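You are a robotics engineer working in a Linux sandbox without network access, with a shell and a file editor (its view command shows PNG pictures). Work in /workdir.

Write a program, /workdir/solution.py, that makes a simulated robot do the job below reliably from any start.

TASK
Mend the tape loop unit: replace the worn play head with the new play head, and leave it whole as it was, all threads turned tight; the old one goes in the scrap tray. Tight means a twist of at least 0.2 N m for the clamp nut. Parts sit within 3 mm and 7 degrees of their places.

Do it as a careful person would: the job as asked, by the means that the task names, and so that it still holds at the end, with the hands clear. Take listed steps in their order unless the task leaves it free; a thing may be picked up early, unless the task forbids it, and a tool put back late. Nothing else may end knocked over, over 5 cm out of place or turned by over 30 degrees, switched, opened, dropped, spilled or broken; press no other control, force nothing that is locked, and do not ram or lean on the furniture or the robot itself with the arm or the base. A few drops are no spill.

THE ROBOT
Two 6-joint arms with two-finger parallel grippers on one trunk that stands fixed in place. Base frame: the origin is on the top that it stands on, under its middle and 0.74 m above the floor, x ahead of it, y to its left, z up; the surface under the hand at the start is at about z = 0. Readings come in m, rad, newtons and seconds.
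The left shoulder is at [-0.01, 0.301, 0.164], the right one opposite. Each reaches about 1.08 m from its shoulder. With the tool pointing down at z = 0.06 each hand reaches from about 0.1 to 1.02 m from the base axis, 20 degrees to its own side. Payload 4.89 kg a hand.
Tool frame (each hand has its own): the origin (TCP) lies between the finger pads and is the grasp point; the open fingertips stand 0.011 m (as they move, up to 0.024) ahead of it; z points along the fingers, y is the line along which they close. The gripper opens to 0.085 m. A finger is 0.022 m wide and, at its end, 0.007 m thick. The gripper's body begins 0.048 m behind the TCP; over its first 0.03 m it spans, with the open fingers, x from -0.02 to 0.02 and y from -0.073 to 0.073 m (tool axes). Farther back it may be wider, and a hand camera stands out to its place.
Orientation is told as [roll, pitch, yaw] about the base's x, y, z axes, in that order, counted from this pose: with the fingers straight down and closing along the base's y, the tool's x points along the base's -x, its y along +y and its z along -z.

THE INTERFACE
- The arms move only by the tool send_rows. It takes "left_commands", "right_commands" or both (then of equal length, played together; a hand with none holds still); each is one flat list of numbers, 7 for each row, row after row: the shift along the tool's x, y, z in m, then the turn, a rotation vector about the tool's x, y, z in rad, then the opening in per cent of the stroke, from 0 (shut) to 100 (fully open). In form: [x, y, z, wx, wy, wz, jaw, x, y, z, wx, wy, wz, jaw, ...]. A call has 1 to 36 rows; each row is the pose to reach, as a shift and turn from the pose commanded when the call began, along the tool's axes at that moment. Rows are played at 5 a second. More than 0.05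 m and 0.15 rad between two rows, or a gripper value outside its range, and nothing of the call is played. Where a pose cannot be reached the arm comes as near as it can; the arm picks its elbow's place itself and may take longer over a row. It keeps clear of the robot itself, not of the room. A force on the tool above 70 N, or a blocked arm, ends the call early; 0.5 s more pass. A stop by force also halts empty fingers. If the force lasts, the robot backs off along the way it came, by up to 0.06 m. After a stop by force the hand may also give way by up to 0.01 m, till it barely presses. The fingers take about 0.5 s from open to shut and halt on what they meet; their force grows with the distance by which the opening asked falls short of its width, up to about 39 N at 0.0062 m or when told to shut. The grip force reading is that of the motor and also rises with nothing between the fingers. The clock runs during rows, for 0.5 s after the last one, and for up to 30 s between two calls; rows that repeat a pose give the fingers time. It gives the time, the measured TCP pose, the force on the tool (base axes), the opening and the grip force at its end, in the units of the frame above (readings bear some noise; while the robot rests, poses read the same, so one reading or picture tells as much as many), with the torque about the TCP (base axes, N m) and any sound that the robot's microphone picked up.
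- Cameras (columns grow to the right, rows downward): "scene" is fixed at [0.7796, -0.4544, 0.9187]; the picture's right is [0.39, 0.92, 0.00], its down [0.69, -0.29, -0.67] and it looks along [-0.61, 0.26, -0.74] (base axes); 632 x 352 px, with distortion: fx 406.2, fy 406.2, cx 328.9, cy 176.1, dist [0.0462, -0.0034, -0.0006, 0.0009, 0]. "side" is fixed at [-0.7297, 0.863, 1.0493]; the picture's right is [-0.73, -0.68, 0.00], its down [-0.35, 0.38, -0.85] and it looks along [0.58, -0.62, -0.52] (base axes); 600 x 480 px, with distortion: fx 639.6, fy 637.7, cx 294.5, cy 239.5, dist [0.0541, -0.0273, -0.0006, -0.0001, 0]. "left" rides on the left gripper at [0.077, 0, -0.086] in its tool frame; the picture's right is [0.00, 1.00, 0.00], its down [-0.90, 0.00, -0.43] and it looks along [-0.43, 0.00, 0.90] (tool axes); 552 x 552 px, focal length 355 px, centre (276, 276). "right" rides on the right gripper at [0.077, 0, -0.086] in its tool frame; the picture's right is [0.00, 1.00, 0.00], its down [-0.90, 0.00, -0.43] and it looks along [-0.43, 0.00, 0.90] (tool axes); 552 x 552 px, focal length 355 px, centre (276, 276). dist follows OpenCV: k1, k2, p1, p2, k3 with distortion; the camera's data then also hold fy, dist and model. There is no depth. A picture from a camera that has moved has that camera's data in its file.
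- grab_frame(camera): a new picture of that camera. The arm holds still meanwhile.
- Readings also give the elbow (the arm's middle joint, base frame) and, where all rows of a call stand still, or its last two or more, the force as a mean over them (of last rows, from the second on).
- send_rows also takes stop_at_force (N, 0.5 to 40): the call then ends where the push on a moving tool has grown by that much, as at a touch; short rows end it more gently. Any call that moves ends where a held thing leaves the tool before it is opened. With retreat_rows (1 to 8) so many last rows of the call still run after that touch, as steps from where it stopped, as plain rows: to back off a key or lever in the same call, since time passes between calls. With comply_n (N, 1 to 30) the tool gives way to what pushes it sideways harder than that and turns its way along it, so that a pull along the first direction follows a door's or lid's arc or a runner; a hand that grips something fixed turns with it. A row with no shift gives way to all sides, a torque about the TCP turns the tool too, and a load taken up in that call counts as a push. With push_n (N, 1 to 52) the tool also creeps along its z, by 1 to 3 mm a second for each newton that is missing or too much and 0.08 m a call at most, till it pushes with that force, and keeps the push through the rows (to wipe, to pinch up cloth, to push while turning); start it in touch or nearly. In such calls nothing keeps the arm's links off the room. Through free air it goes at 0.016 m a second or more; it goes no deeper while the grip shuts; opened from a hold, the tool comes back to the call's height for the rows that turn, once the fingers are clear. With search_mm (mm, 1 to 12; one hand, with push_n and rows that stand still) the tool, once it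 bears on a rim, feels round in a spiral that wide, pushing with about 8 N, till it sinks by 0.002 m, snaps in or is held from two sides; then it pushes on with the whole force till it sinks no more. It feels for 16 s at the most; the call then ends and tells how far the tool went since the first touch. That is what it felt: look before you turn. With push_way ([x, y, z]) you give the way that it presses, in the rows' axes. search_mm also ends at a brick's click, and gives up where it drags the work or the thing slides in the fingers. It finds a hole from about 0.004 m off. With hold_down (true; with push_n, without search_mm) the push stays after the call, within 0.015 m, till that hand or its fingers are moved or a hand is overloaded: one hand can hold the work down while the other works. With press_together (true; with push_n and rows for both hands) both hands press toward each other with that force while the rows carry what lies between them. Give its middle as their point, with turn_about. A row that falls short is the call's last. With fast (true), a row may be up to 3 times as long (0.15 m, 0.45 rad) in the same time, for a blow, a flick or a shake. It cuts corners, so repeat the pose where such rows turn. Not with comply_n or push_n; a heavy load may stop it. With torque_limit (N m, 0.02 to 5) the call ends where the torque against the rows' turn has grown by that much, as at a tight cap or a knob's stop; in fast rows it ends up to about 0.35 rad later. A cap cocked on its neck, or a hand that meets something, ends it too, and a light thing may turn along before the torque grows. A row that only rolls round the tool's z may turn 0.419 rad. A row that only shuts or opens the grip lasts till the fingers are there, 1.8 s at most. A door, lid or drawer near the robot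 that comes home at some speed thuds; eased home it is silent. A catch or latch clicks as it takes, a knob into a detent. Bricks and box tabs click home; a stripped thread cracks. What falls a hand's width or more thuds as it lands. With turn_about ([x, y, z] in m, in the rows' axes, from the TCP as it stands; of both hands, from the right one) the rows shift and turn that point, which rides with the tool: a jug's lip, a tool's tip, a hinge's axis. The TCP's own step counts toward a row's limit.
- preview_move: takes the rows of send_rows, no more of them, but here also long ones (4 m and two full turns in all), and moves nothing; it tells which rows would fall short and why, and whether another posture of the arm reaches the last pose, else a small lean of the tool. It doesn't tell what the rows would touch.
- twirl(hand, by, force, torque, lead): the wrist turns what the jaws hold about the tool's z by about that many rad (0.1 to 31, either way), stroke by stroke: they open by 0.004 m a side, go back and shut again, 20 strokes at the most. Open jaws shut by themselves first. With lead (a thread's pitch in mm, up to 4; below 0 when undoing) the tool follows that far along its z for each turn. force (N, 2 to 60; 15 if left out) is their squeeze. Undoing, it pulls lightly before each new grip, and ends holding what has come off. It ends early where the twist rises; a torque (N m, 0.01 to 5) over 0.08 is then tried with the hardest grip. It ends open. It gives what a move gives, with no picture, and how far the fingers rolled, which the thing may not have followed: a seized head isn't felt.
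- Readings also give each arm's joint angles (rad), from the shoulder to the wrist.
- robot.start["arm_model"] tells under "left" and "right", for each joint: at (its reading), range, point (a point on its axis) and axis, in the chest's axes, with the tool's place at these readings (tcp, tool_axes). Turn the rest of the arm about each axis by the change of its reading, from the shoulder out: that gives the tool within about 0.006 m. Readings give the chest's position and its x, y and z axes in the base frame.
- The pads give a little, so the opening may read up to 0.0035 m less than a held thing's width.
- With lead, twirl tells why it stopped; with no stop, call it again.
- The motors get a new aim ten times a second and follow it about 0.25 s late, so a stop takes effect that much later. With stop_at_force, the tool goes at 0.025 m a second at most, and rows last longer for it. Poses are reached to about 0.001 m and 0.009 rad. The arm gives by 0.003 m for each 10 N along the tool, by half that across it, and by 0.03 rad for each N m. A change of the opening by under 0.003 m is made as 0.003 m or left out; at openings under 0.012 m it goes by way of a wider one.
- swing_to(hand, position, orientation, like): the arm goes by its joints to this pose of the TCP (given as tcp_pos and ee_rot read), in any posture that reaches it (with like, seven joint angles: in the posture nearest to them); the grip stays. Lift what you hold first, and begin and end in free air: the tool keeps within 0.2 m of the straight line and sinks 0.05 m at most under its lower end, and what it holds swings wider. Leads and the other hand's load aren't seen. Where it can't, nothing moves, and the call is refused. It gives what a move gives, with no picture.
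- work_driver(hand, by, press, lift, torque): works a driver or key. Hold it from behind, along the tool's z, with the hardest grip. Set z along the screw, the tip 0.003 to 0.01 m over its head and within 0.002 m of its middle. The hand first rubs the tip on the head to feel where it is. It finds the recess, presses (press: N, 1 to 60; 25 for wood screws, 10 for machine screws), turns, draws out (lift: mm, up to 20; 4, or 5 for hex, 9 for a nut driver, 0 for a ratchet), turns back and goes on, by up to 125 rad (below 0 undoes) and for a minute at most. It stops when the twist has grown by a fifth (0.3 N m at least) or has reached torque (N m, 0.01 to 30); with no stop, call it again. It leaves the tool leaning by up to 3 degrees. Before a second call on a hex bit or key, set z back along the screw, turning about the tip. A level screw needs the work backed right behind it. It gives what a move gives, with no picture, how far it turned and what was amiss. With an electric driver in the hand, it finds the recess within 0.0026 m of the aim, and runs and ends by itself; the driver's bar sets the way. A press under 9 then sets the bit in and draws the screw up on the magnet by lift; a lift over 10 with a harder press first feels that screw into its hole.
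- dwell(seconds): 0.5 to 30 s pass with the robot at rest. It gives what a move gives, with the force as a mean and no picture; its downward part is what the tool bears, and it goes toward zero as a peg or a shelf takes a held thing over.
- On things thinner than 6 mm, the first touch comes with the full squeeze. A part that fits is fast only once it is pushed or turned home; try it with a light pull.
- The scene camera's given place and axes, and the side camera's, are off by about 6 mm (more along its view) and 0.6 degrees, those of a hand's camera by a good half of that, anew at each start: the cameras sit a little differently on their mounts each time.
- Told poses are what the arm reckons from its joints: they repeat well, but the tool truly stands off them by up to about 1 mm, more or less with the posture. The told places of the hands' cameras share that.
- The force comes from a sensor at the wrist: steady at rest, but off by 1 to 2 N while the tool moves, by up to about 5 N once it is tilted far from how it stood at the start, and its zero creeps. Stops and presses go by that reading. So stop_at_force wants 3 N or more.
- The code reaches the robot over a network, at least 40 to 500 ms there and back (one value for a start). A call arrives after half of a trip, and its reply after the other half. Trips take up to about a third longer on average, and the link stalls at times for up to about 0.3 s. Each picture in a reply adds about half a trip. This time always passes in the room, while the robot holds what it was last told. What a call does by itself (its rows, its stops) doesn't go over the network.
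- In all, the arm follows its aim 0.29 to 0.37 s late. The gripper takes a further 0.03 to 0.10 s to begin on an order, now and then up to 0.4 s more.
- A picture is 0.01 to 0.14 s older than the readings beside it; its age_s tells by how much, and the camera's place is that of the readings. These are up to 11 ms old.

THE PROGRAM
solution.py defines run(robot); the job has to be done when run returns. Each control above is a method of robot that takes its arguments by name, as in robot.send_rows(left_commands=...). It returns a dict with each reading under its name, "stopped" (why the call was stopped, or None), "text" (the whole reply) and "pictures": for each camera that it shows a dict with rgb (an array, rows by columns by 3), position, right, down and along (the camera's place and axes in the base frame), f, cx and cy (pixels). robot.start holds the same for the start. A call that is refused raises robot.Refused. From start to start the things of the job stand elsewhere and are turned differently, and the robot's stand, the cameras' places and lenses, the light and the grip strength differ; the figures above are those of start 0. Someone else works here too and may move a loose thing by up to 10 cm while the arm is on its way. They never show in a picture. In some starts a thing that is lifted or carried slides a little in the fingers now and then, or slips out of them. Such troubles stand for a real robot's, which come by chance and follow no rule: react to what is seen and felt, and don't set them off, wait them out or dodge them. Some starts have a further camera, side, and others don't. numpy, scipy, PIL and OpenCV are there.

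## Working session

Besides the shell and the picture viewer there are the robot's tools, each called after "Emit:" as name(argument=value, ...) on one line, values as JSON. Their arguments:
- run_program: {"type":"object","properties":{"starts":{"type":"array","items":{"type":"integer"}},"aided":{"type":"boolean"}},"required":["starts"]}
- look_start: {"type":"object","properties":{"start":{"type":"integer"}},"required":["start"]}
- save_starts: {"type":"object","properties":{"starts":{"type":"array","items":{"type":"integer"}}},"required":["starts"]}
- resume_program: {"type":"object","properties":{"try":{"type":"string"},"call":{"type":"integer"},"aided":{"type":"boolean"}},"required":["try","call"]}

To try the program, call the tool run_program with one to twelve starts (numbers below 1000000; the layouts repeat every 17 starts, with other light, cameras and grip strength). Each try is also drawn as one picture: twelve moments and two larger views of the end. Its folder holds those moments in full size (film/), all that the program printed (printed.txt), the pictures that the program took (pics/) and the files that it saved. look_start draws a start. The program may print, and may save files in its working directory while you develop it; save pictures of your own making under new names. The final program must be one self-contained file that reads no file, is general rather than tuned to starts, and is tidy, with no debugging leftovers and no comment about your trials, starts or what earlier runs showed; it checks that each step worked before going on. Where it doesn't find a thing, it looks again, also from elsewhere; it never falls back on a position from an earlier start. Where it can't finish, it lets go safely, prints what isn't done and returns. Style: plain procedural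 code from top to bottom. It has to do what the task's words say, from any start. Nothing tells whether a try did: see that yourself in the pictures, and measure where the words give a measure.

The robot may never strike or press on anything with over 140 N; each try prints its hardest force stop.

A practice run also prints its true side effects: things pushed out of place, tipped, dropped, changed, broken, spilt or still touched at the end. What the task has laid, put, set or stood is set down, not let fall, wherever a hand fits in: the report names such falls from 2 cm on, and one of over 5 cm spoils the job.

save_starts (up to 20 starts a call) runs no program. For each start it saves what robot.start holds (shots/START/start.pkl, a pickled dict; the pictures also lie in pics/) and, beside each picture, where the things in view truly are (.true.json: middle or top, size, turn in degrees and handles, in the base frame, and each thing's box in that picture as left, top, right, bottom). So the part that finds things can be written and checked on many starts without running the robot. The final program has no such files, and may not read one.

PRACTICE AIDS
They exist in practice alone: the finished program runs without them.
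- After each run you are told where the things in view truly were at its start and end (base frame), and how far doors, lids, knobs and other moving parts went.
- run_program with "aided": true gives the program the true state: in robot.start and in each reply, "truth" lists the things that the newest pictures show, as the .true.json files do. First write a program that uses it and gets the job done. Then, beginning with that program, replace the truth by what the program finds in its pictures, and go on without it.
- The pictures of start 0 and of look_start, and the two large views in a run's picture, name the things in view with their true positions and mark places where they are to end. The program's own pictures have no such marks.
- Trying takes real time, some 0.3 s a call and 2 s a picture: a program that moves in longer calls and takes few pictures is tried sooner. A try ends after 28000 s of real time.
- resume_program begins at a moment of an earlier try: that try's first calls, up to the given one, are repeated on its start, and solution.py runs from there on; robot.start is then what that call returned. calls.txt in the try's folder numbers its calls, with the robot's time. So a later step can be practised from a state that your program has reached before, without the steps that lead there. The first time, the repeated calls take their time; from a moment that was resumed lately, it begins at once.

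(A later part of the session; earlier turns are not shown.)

View /tmp/m0.png

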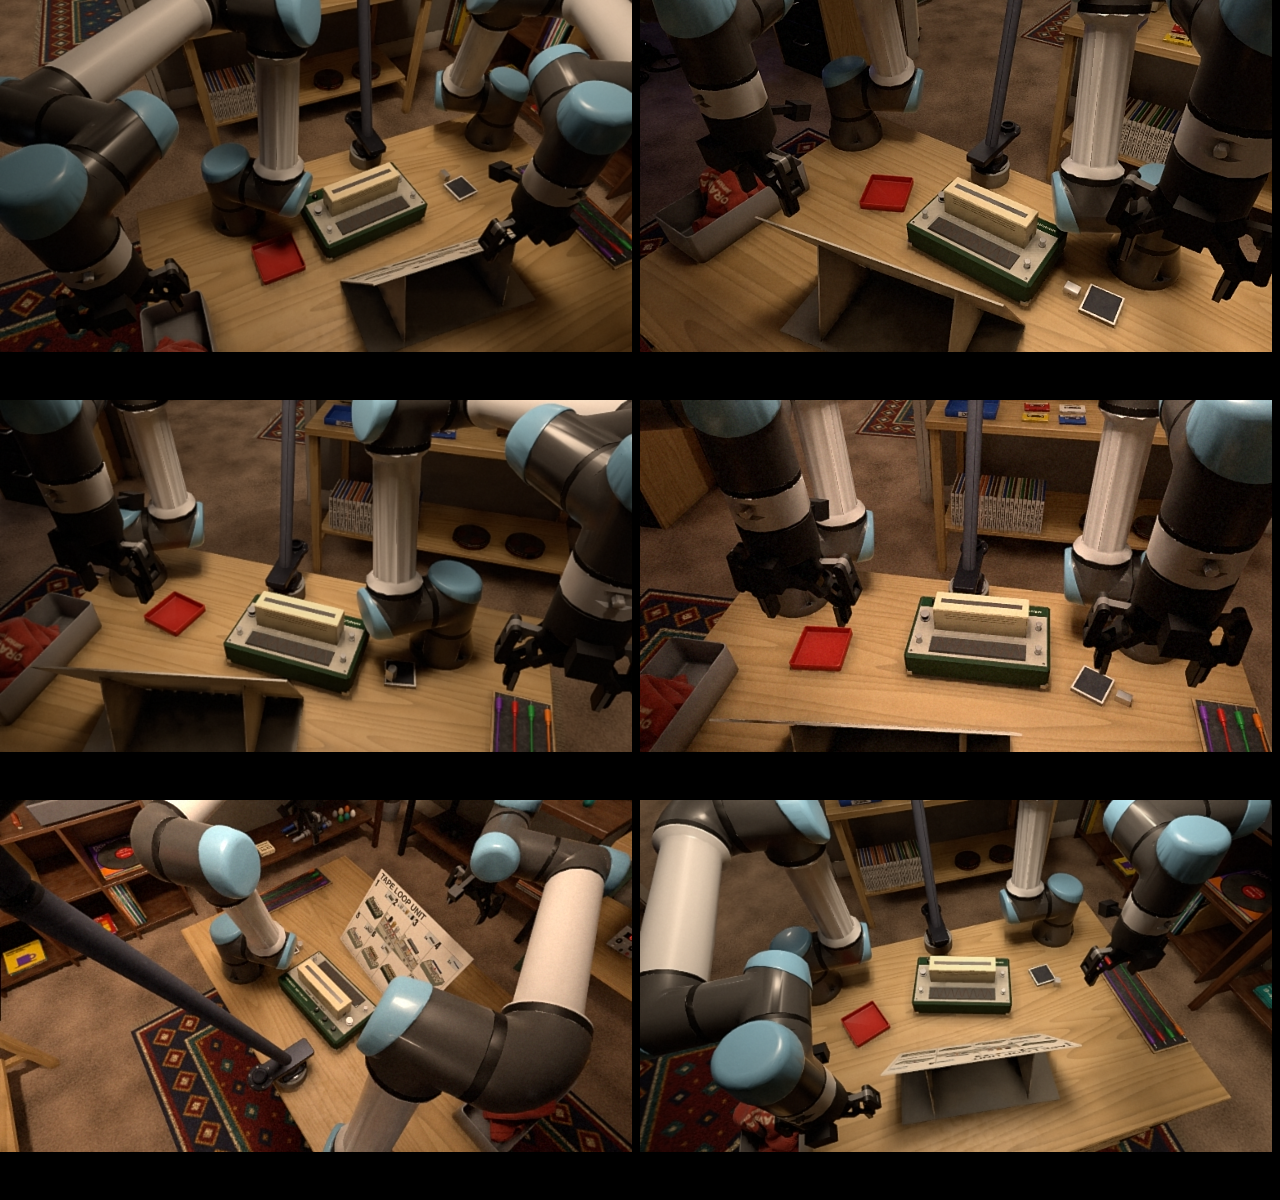

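View /tmp/m1.png

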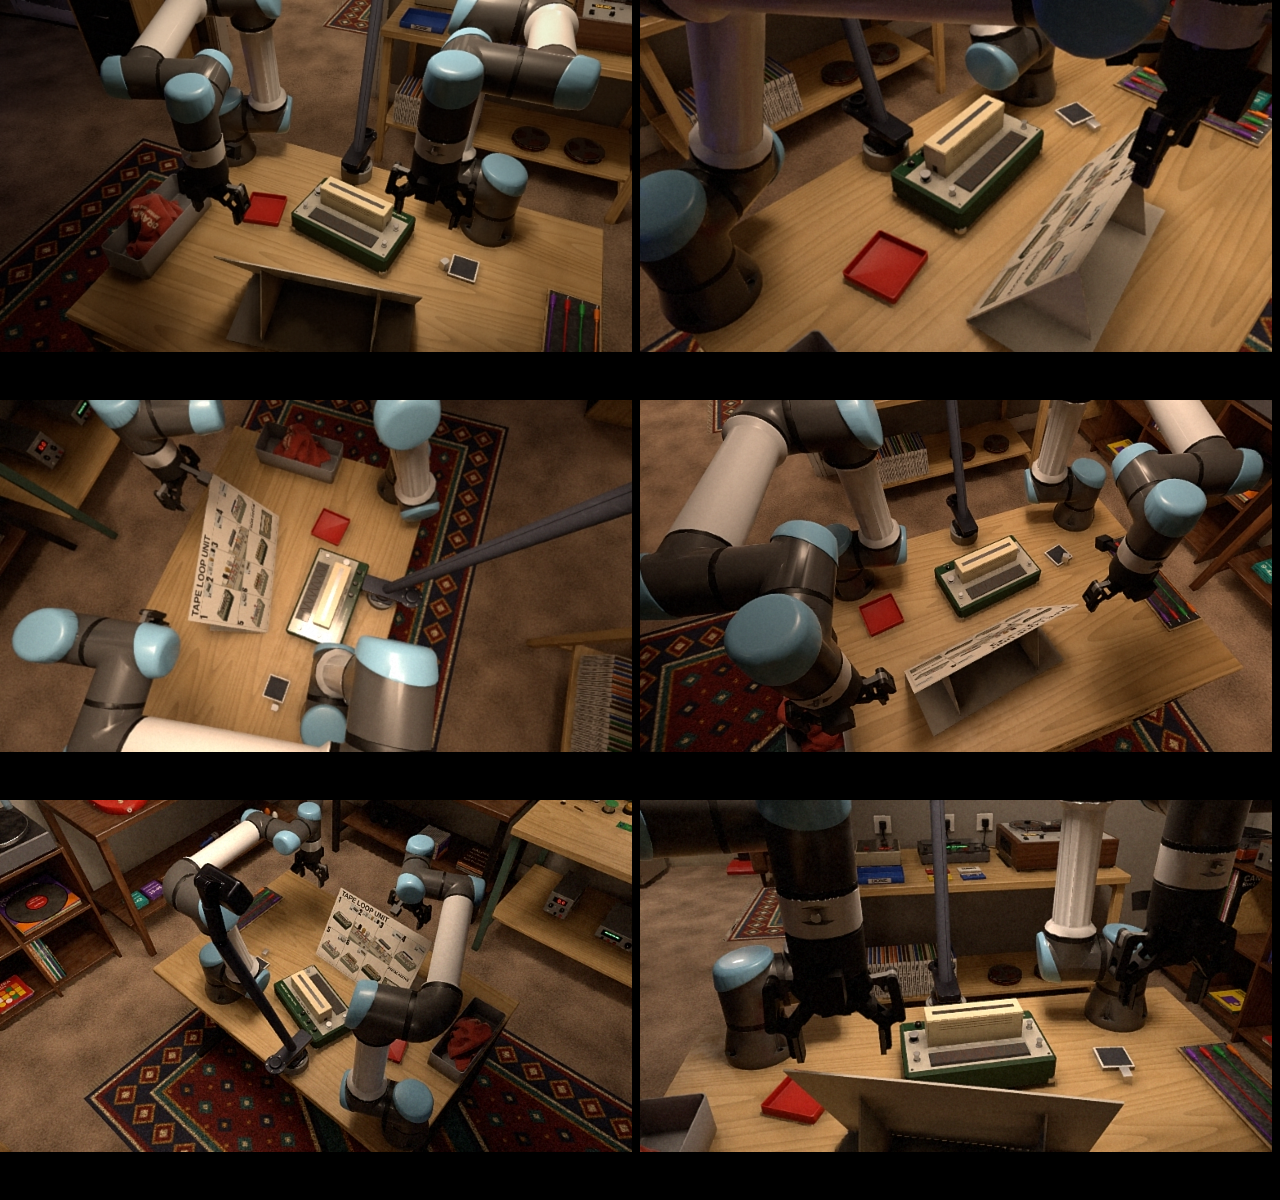

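View /tmp/m2.png

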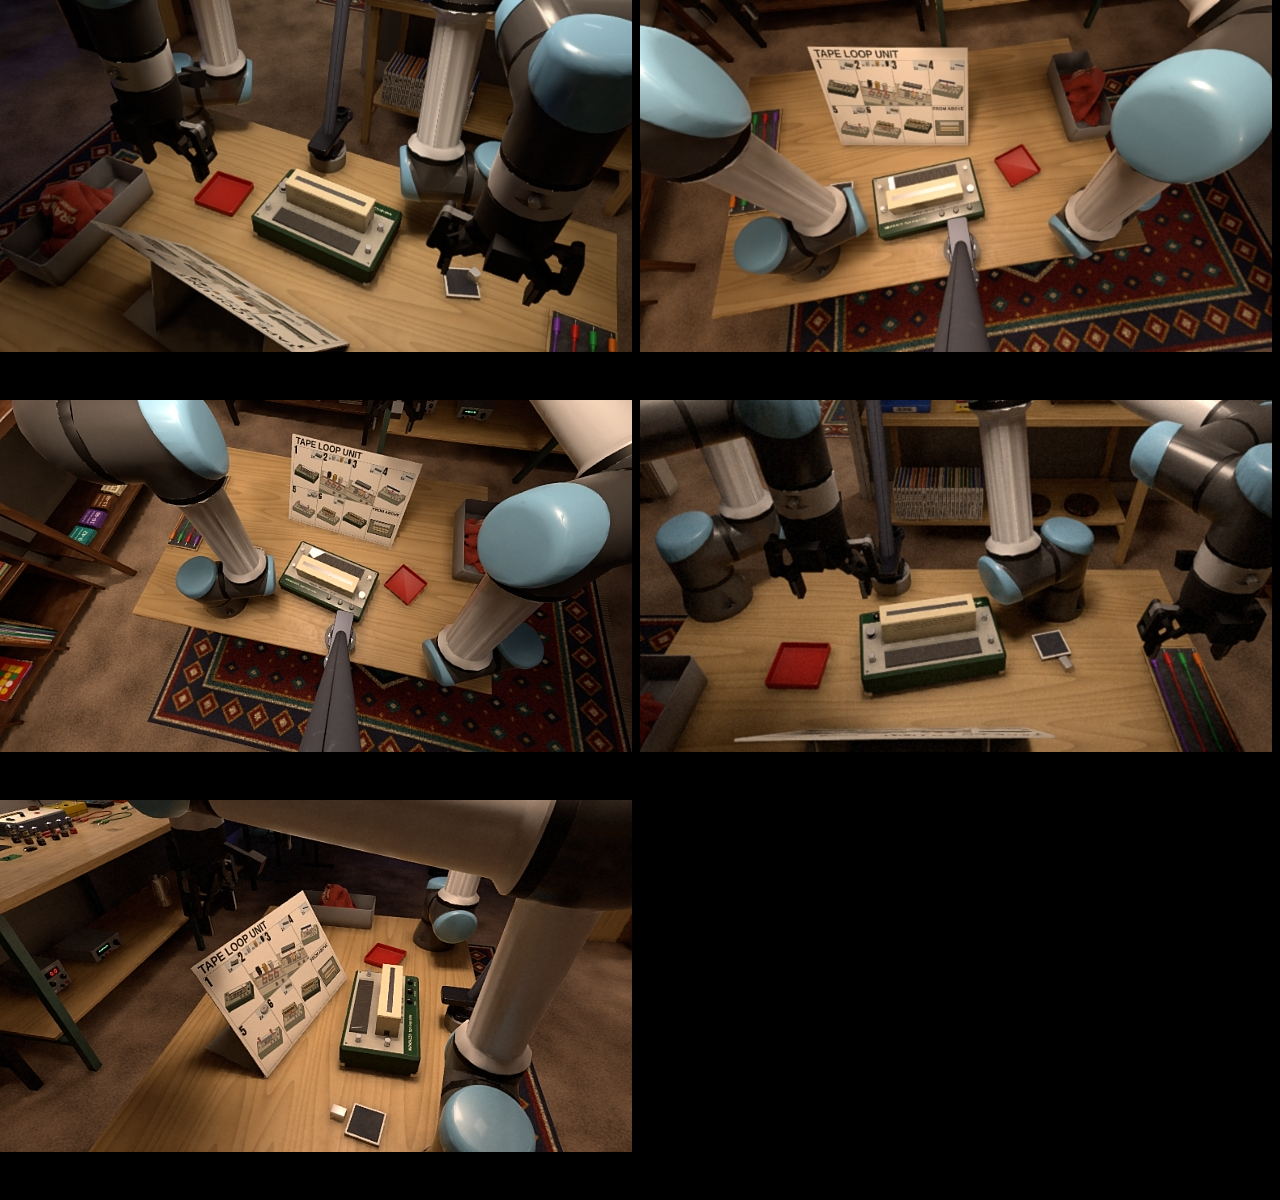

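```bash
mkdir -p /workdir/dev; cd /workdir; cat > dev/base.py <<'EOF'
import numpy as np, cv2, pickle, time
from scipy.spatial.transform import Rotation as Rot
R0=np.diag([-1.,1,-1])
S={}
def rpy(r,p,y): return Rot.from_euler('xyz',[r,p,y]).as_matrix()@R0
def note(r):
    S['last']=r
    return r
def pose(h,r=None):
    r=r or S['last']
    return np.array(r[h+'_tcp_pos'],float), rpy(*r[h+'_ee_rot'])
def init(robot):
    S['robot']=robot; S['last']=robot.start
    S['jaw']={h:min(100,100*robot.start[h+'_grip_width']/0.085) for h in ('left','right')}
def move(h,p=None,R=None,jaw=None,step=0.04,rstep=0.12,hold=0,**kw):
    robot=S['robot']
    if jaw is not None: S['jaw'][h]=jaw
    while True:
        p0,Rc=pose(h)
        pt=p0 if p is None else np.array(p,float); Rt=Rc if R is None else R
        d=Rc.T@(pt-p0); w=Rot.from_matrix(Rc.T@Rt).as_rotvec()
        n=max(1,int(np.ceil(max(np.linalg.norm(d)/step,np.linalg.norm(w)/rstep))))
        m=min(n,36-hold)
        rows=[]
        for i in list(range(1,m+1))+[m]*hold: rows+=list(d*i/n)+list(w*i/n)+[S['jaw'][h]]
        r=note(robot.send_rows(**{h+'_commands':[float(x) for x in rows]},**kw))
        if m==n or r['stopped']: break
    pe,Re=pose(h)
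    print(h,'move ->',np.round(pt,4),'at',pe,'rot',r[h+'_ee_rot'],'F',r[h+'_force'],'T',r[h+'_ft_torque'],'w',r[h+'_grip_width'],'stop',r['stopped'],'t',r['time'])
    return r
CAM_P=np.array([0.077,0,-0.086]); CAM_A=np.array([-0.4307,0,0.9025])
def shot(h,name=None):
    r=S['robot'].grab_frame(camera=h)
    pic=r['pictures'][h]
    if name:
        cv2.imwrite(name+'.png',pic['rgb'][:,:,::-1])
        pickle.dump(r,open(name+'.pkl','wb'))
    return pic
def look(h,target,dist,R,name=None):
    c=np.array(target)-dist*(R@CAM_A)
    move(h,c-R@CAM_P,R)
    return shot(h,name)
def truth(name,r=None):
    for t in (r or S['robot'].start)['truth']:
        if t['name']==name: return t
EOF
cat > dev/e1.py <<'EOF'
def run(robot):
    init(robot)
    print(robot.start['truth'])
    L=truth('echo leaflet'); c=np.array(L['centre']); yaw=np.radians(L['yaw']+90)
    Rz=Rot.from_euler('z',yaw).as_matrix()
    R=rpy(0,-0.6,yaw)
    h='left'
    r=move(h,[0.4,0.0,0.42],rpy(0,0,0))
    print(r['text']); print(r.keys()); print(list(r['pictures']))
    c=c+Rz@np.array([-0.02,0,0])
    look(h,c,0.33,R,'leaf_all')
    up=Rz@np.array([0.5,0,0.866]); lat=Rz@np.array([0,1,0])
    for j,u in enumerate([0.045,-0.07]):
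        for i,l in enumerate([0.15,0.05,-0.05,-0.15][::(1 if j==0 else -1)]):
            look(h,c+up*u+lat*l,0.16 if j==0 else 0.18,R if j==0 else rpy(0,-0.4,yaw),f'leaf_{j}_{i}')
    move(h,[0.3,0.0,0.35],rpy(0,0,0))
    U=truth('tape loop unit'); u=np.array(U['centre'])
    look(h,u,0.33,rpy(0,0.44,0),'unit_top')
    print(S['robot'].grab_frame(camera='left')['text'])
EOF
cat dev/base.py dev/e1.py > solution.py
```

```text
(no output)
```

Emit:
run_program(starts=[0], aided=true)

```text
start 0: the program ran to its end; ended at 23 s after 23 calls; force stops 0; side effects: none; picture: runs/002_start0/film.png
truly, at the start (base frame, m): tape loop unit middle [0.196, -0.108, 0.066], turned -86.0 degrees; new play head middle [0.16, 0.183, 0.011], turned -86.0 degrees; head cover middle [0.184, -0.109, 0.105], turned -86.0 degrees; echo scrap top [0.24, -0.363, 0.004], turned -89.0 degrees; echo leaflet middle [0.463, -0.039, 0.133], turned -94.0 degrees; red kids t-shirt middle [0.452, -0.618, 0.044], its own corners (two of the hem, then the upper outer ends) [[0.446, -0.558, 0.01], [0.46, -0.619, 0.006], [0.349, -0.661, 0.005], [0.534, -0.571, 0.005]], the middle of its top edge [0.422, -0.663, 0.009], 16% lying open; merch bin middle [0.44, -0.613, 0.043], turned -90.0 degrees
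truly, at the end (base frame, m): tape loop unit middle [0.196, -0.108, 0.066], turned -86.0 degrees; new play head middle [0.16, 0.183, 0.011], turned -86.0 degrees; head cover middle [0.184, -0.109, 0.105], turned -86.0 degrees; echo scrap top [0.24, -0.363, 0.004], turned -89.0 degrees; red kids t-shirt middle [0.452, -0.618, 0.044], its own corners (two of the hem, then the upper outer ends) [[0.446, -0.558, 0.01], [0.46, -0.619, 0.006], [0.349, -0.661, 0.005], [0.534, -0.571, 0.005]], the middle of its top edge [0.422, -0.663, 0.009], 16% lying open; echo leaflet middle [0.463, -0.039, 0.133], turned -94.0 degrees; merch bin middle [0.44, -0.613, 0.043], turned -90.0 degrees; scrap tray middle [0.24, -0.363, 0.011], turned -89.0 degrees; spare head pad middle [0.22, 0.2, 0.006], turned -83.0 degrees
852
right_grasp_force: 0.1
right_joint angles: [-0.738, -0.175, 0.0, 1.71, 1.534, 1.571, -0.738]
right_elbow: [0.0099, -0.365, 0.583]
left joints allow a turn about the tool's z of: [3.665, -2.269]
chest position: [-0.0, -0.0001, 0.164]
chest axes: [[1.0, 0.0001, 0.0], [-0.0001, 1.0, 0.0], [0.0, 0.0, 1.0]]
dict_keys(['stopped', 'text', 'time', 'left_tcp_pos', 'left_ee_rot', 'left_force', 'left_ft_torque', 'left_grip_width', 'left_grasp_force', 'left_joint angles', 'left_elbow', 'right_tcp_pos', 'right_ee_rot', 'right_force', 'right_ft_torque', 'right_grip_width', 'right_grasp_force', 'right_joint angles', 'right_elbow', "left joints allow a turn about the tool's z of", 'chest position', 'chest axes', 'truth', 'pictures'])
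[]
left move -> [ 0.2701 -0.0255  0.2711] at [ 0.2701 -0.0256  0.2715] rot [0.0, -0.599, -0.07] F [-0.4, -0.9, 0.2] T [0.14, -0.05, 0.09] w 0.0852 stop None t 3.8
left move -> [0.4497 0.1123 0.2247] at [0.4494 0.1124 0.2237] rot [0.0, -0.595, -0.072] F [-1.0, -0.8, 0.4] T [0.15, -0.11, 0.08] w 0.0852 stop None t 6.0
left move -> [0.4427 0.0125 0.2247] at [0.4433 0.0121 0.2246] rot [0.002, -0.604, -0.068] F [-0.6, -0.5, 0.0] T [0.1, -0.07, 0.02] w 0.0852 stop None t 7.8
left move -> [ 0.4358 -0.0872  0.2247] at [ 0.4355 -0.0873  0.2248] rot [0.002, -0.604, -0.068] F [-0.5, -0.7, 0.3] T [0.12, -0.02, 0.05] w 0.0852 stop None t 9.4
left move -> [ 0.4288 -0.187   0.2247] at [ 0.4287 -0.1865  0.2258] rot [0.0, -0.592, -0.073] F [-1.0, -0.8, -0.1] T [0.14, -0.11, 0.06] w 0.0852 stop None t 11.0
left move -> [ 0.3675 -0.1827  0.1426] at [ 0.3673 -0.1833  0.1419] rot [0.0, -0.41, -0.074] F [-0.3, -0.7, -0.3] T [0.15, -0.07, 0.03] w 0.0852 stop None t 12.7
left move -> [ 0.3745 -0.0829  0.1426] at [ 0.3744 -0.083   0.1423] rot [-0.007, -0.395, -0.065] F [-0.5, -0.9, -0.4] T [0.16, -0.09, 0.04] w 0.0852 stop None t 14.4
left move -> [0.3814 0.0168 0.1426] at [0.3812 0.0166 0.1434] rot [0.002, -0.396, -0.07] F [-0.8, -0.9, 0.1] T [0.14, -0.11, 0.06] w 0.0852 stop None t 16.0
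left move -> [0.3884 0.1166 0.1426] at [0.3882 0.1165 0.1423] rot [0.0, -0.403, -0.07] F [-0.6, -0.8, 0.2] T [0.13, -0.08, 0.05] w 0.0852 stop None t 17.9
left move -> [0.3  0.   0.35] at [3.003e-01 1.000e-04 3.503e-01] rot [0.005, -0.004, 0.0] F [-0.1, -0.5, -0.4] T [0.09, -0.02, -0.01] w 0.0852 stop None t 20.5
left move -> [ 0.2273 -0.108   0.2854] at [ 0.227  -0.1086  0.2858] rot [0.002, 0.438, -0.002] F [-0.4, 0.0, 0.1] T [0.01, -0.07, 0.04] w 0.0852 stop None t 22.1
taken
```

```bash
cd /workdir/runs/002_start0; ls . pics film; cat calls.txt | head -30; head -c 2500 printed.txt; python3 -c "
from PIL import Image
import glob
W=Image.new('RGB',(552*4,552*2))
for j in range(2):
  for i in range(4):
    im=Image.open(f'leaf_{j}_{i}.png').rotate(180)
    W.paste(im,((i if j==0 else 3-i)*552,j*552))
W.save('/tmp/leaf.png')
Image.open('leaf_all.png').rotate(180).resize((1104,1104),Image.LANCZOS).save('/tmp/leaf_all.png')
"
```

```text
.:
calls.txt
film
film.png
leaf_0_0.pkl
leaf_0_0.png
leaf_0_1.pkl
leaf_0_1.png
leaf_0_2.pkl
leaf_0_2.png
leaf_0_3.pkl
leaf_0_3.png
leaf_1_0.pkl
leaf_1_0.png
leaf_1_1.pkl
leaf_1_1.png
leaf_1_2.pkl
leaf_1_2.png
leaf_1_3.pkl
leaf_1_3.png
leaf_all.pkl
leaf_all.png
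pics
printed.txt
solution.py
unit_top.pkl
unit_top.png

film:
00_0s.png
01_0s.png
02_6s.png
03_6s.png
04_11s.png
05_11s.png
06_16s.png
07_16s.png
08_22s.png
09_22s.png
10_23s.png
11_23s.png

pics:
000_left.json
000_left.png
000_right.json
000_right.png
000_scene.json
000_scene.png
000_side.json
000_side.png
003_left.json
003_left.png
006_left.json
006_left.png
008_left.json
008_left.png
010_left.json
010_left.png
013_left.json
013_left.png
015_left.json
015_left.png
017_left.json
017_left.png
019_left.json
019_left.png
022_left.json
022_left.png
026_left.json
026_left.png
027_left.json
027_left.png
1 1.8 s send_rows
2 3.8 s send_rows
3 4.0 s grab_frame
4 6.0 s send_rows
5 6.3 s grab_frame
6 7.8 s send_rows
7 7.9 s grab_frame
8 9.4 s send_rows
9 9.6 s grab_frame
10 11.0 s send_rows
11 11.2 s grab_frame
12 12.7 s send_rows
13 12.8 s grab_frame
14 14.4 s send_rows
15 14.6 s grab_frame
16 16.0 s send_rows
17 16.2 s grab_frame
18 17.9 s send_rows
19 18.1 s grab_frame
20 20.5 s send_rows
21 22.1 s send_rows
22 22.2 s grab_frame
23 22.5 s grab_frame
[{'name': 'tape loop unit', 'centre': [0.196, -0.108, 0.066], 'size': [0.3, 0.18, 0.132], 'yaw': -86.0, 'tilt': 0, 'foot_top_z': [0.0, 0.132]}, {'name': 'new play head', 'centre': [0.16, 0.183, 0.011], 'size': [0.018, 0.022, 0.03], 'yaw': -86.0, 'tilt': 90, 'foot_top_z': [-0.001, 0.023]}, {'name': 'head cover', 'centre': [0.184, -0.109, 0.105], 'size': [0.197, 0.052, 0.065], 'yaw': -86.0, 'tilt': 0, 'foot_top_z': [0.072, 0.137]}, {'name': 'echo scrap', 'top': [0.24, -0.363, 0.004], 'size': [0.104, 0.104], 'yaw': -89.0}, {'name': 'echo leaflet', 'centre': [0.463, -0.039, 0.133], 'size': [0.42, 0.193, 0.265], 'yaw': -94.0, 'tilt': 0, 'foot_top_z': [0.0, 0.265]}, {'name': 'red kids t-shirt', 'centre': [0.452, -0.618, 0.044], 'corners':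 [[0.337, -0.662, 0.014], [0.53, -0.668, 0.008], [0.544, -0.555, 0.013], [0.364, -0.596, 0.01]], 'top_z': 0.138, 'own_corners': [[0.446, -0.558, 0.01], [0.46, -0.619, 0.006], [0.349, -0.661, 0.005], [0.534, -0.571, 0.005]], 'lies_open': 0.16, 'neck': [0.422, -0.663, 0.009]}, {'name': 'merch bin', 'centre': [0.44, -0.613, 0.043], 'size': [0.126, 0.3, 0.085], 'yaw': -90.0, 'tilt': 0, 'foot_top_z': [0.0, 0.085]}]
left move -> [0.4  0.   0.42] at [0.3996 0.0008 0.4206] rot [0.0, -0.002, 0.0] F [-0.4, -0.2, -0.1] T [0.05, -0.03, -0.03] w 0.0852 stop None t 1.8
time: 1.8
left_tcp_pos: [0.3996, 0.0008, 0.4206]
left_ee_rot: [0.0, -0.002, 0.0]
left_force: [-0.4, -0.2, -0.1]
left_ft_torque: [0.05, -0.03, -0.03]
left_grip_width: 0.0852
left_grasp_force: 0.0
left_joint angles: [0.639, 0.089, 0.0, 1.29, 1.379, 1.571, 0.639]
left_elbow: [0.0859, 0.392, 0.5871]
right_tcp_pos: [0.4587, -0.602, 0.3546]
right_ee_rot: [0.0, 0.002, -0.002]
right_force: [0.0, -0.1, -0.1]
right_ft_torque: [0.02, 0.01, 0.0]
right_grip_width: 0.0852
right_grasp_force: 0.1
right_joint angles: [-0.738, -0.175, 0.0, 1.71, 1.534, 1.571, -0.738]
right_elbow: [0.0099, -0.365, 0.583]
left joints allow a turn about the tool's z of: [3.665, -2.269]
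chest position: [-0.0, -0.0001, 0.164]
chest axes: [[1.0, 0.0001, 0.0], [-0.0001, 1.0, 0.0], [0.0, 0.0, 1.0]]
dict_keys(['stopped', 'text', 'time', 'left_tcp_pos', 'left_ee_rot', 'left_force', 'left_ft_torque', 'left_grip_width', 'left_grasp_force', 'left_joint angles', 'left_elbow', 'right_tcp_pos', 'right_ee_rot', 'right_force', 'right_ft_torque', 'right_grip_width', 'right_grasp_force', 'right_joint angles', 'right_elbow', "left joints allow a turn about the tool's z of", 'chest position', 'chest axes', 'truth', 'pictures'])
[]
le
```

View /tmp/leaf_all.png

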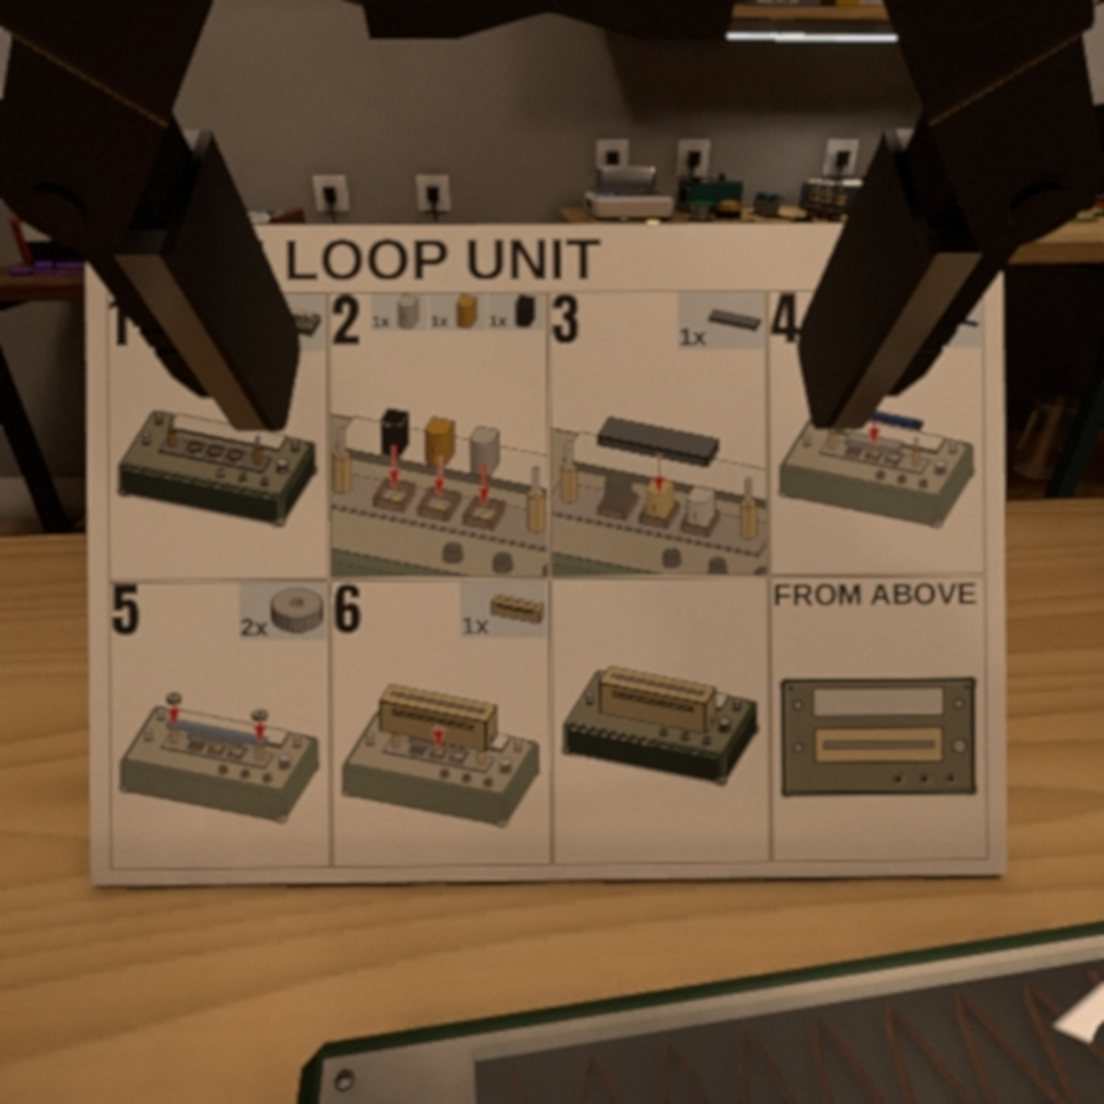

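View /tmp/leaf.png

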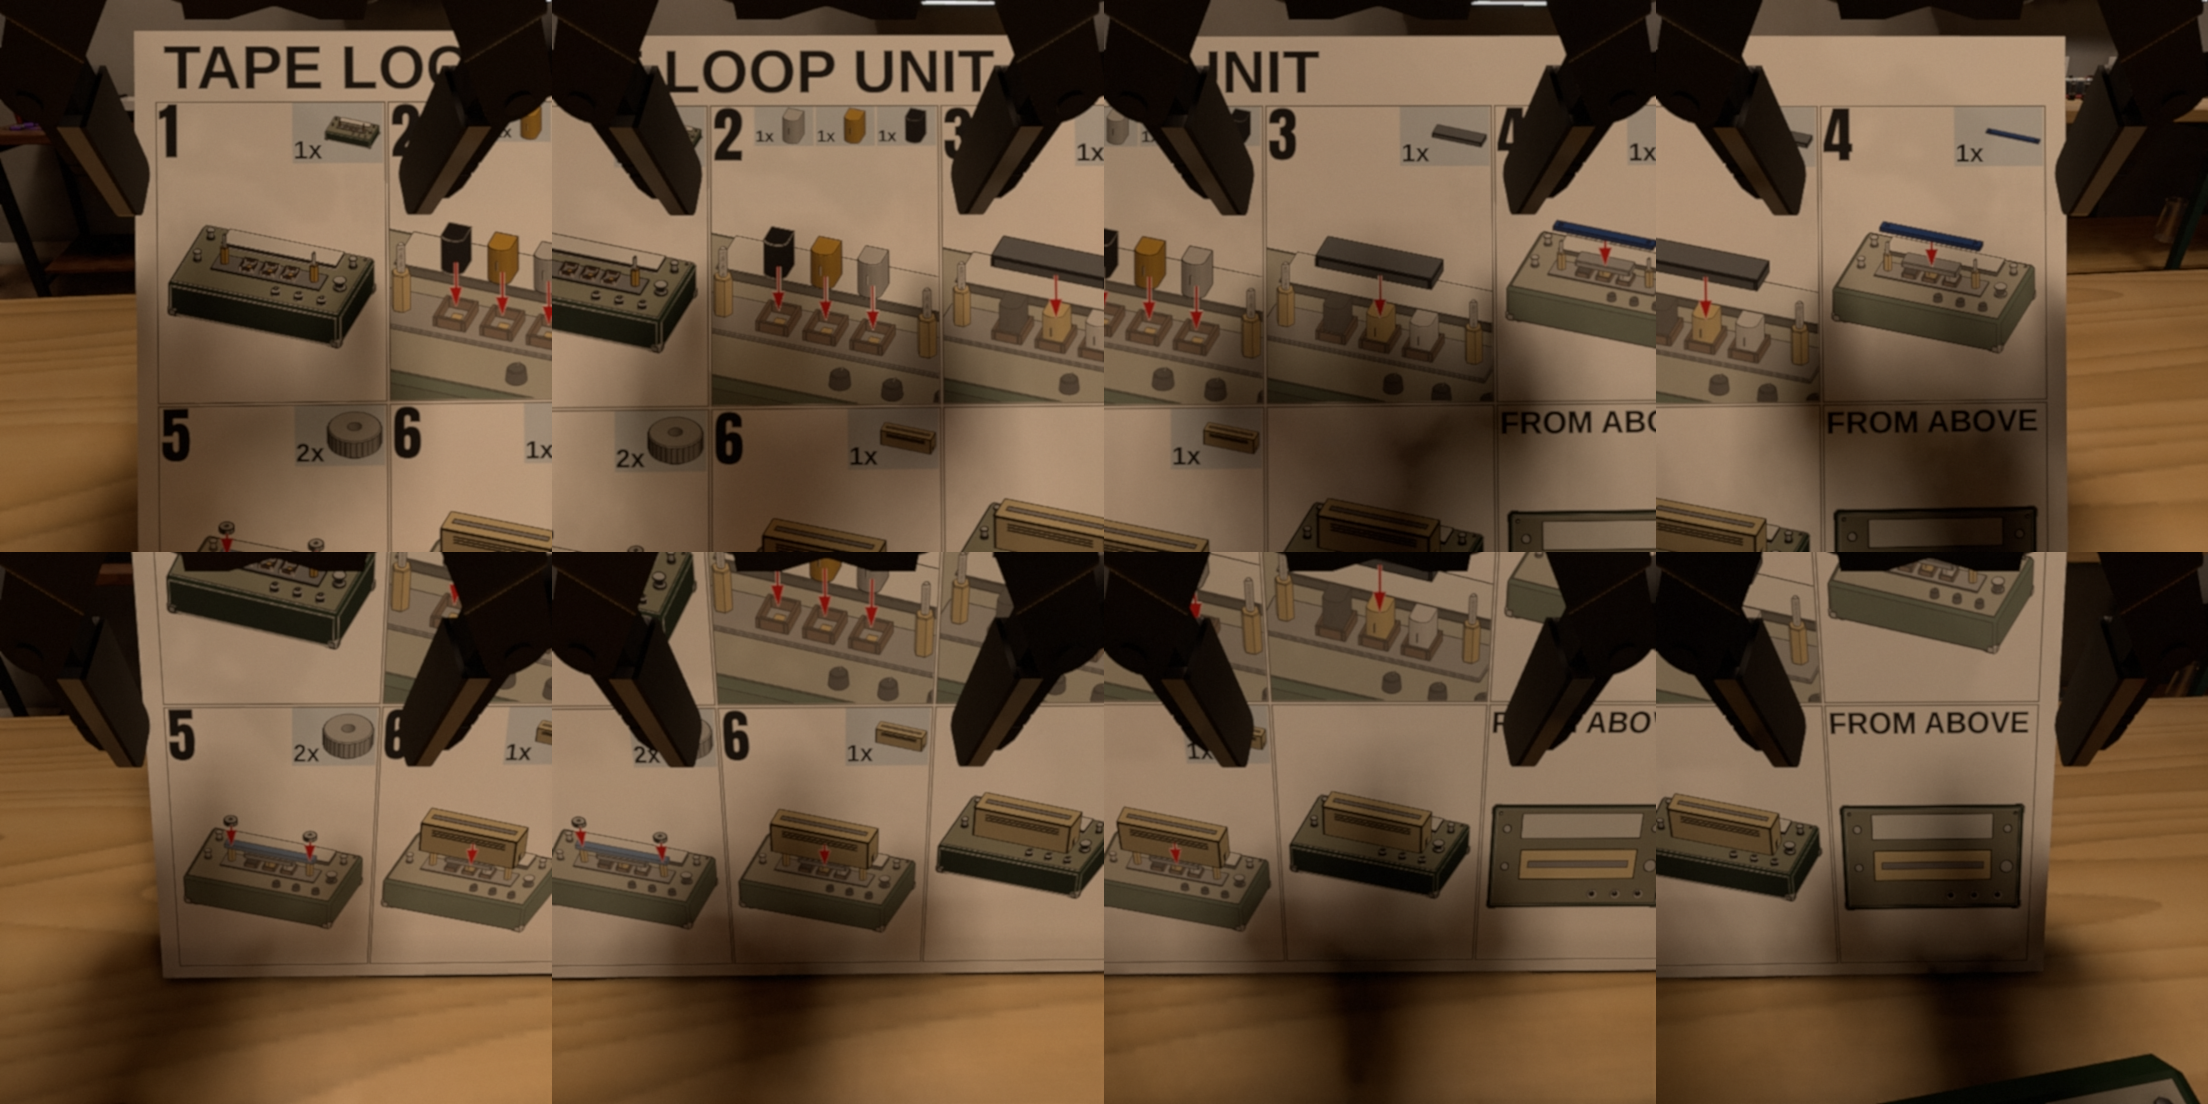

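```bash
cd /workdir/runs/002_start0; python3 -c "
from PIL import Image, ImageOps
import numpy as np
a=Image.open('leaf_0_1.png').rotate(180).crop((150,100,400,400)).resize((875,1050),Image.LANCZOS)
b=Image.open('leaf_0_2.png').rotate(180).crop((150,100,400,400)).resize((875,1050),Image.LANCZOS)
W=Image.new('RGB',(1750,1050)); W.paste(a,(0,0)); W.paste(b,(875,0))
W=W.point(lambda v:min(255,int(255*(v/190)**0.8)))
W.save('/tmp/z.png')
Image.open('unit_top.png').rotate(180).resize((1104,1104),Image.LANCZOS).save('/tmp/u.png')
W=Image.new('RGB',(6*360,3*360))
for s in range(17):
    import json
    best=None
    for cam in ['side','scene']:
        t=json.load(open(f'/workdir/shots/{s}/pics/000_{cam}.true.json'))
        c=json.load(open(f'/workdir/shots/{s}/pics/000_{cam}.json'))
        for th in t['things']:
            if th['name']=='echo leaflet' and 'box' in th and c['position'][0]<0.3:
                b=th['box']; 
                if best is None or (b[2]-b[0])>best[0]: best=(b[2]-b[0],cam,b)
    if best: W.paste(Image.open(f'/workdir/shots/{s}/pics/000_{best[1]}.png').crop(best[2]).resize((360,360),Image.LANCZOS),((s%6)*360,(s//6)*360))
W.save('/tmp/lv.png')
"
```

```text
(no output)
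```

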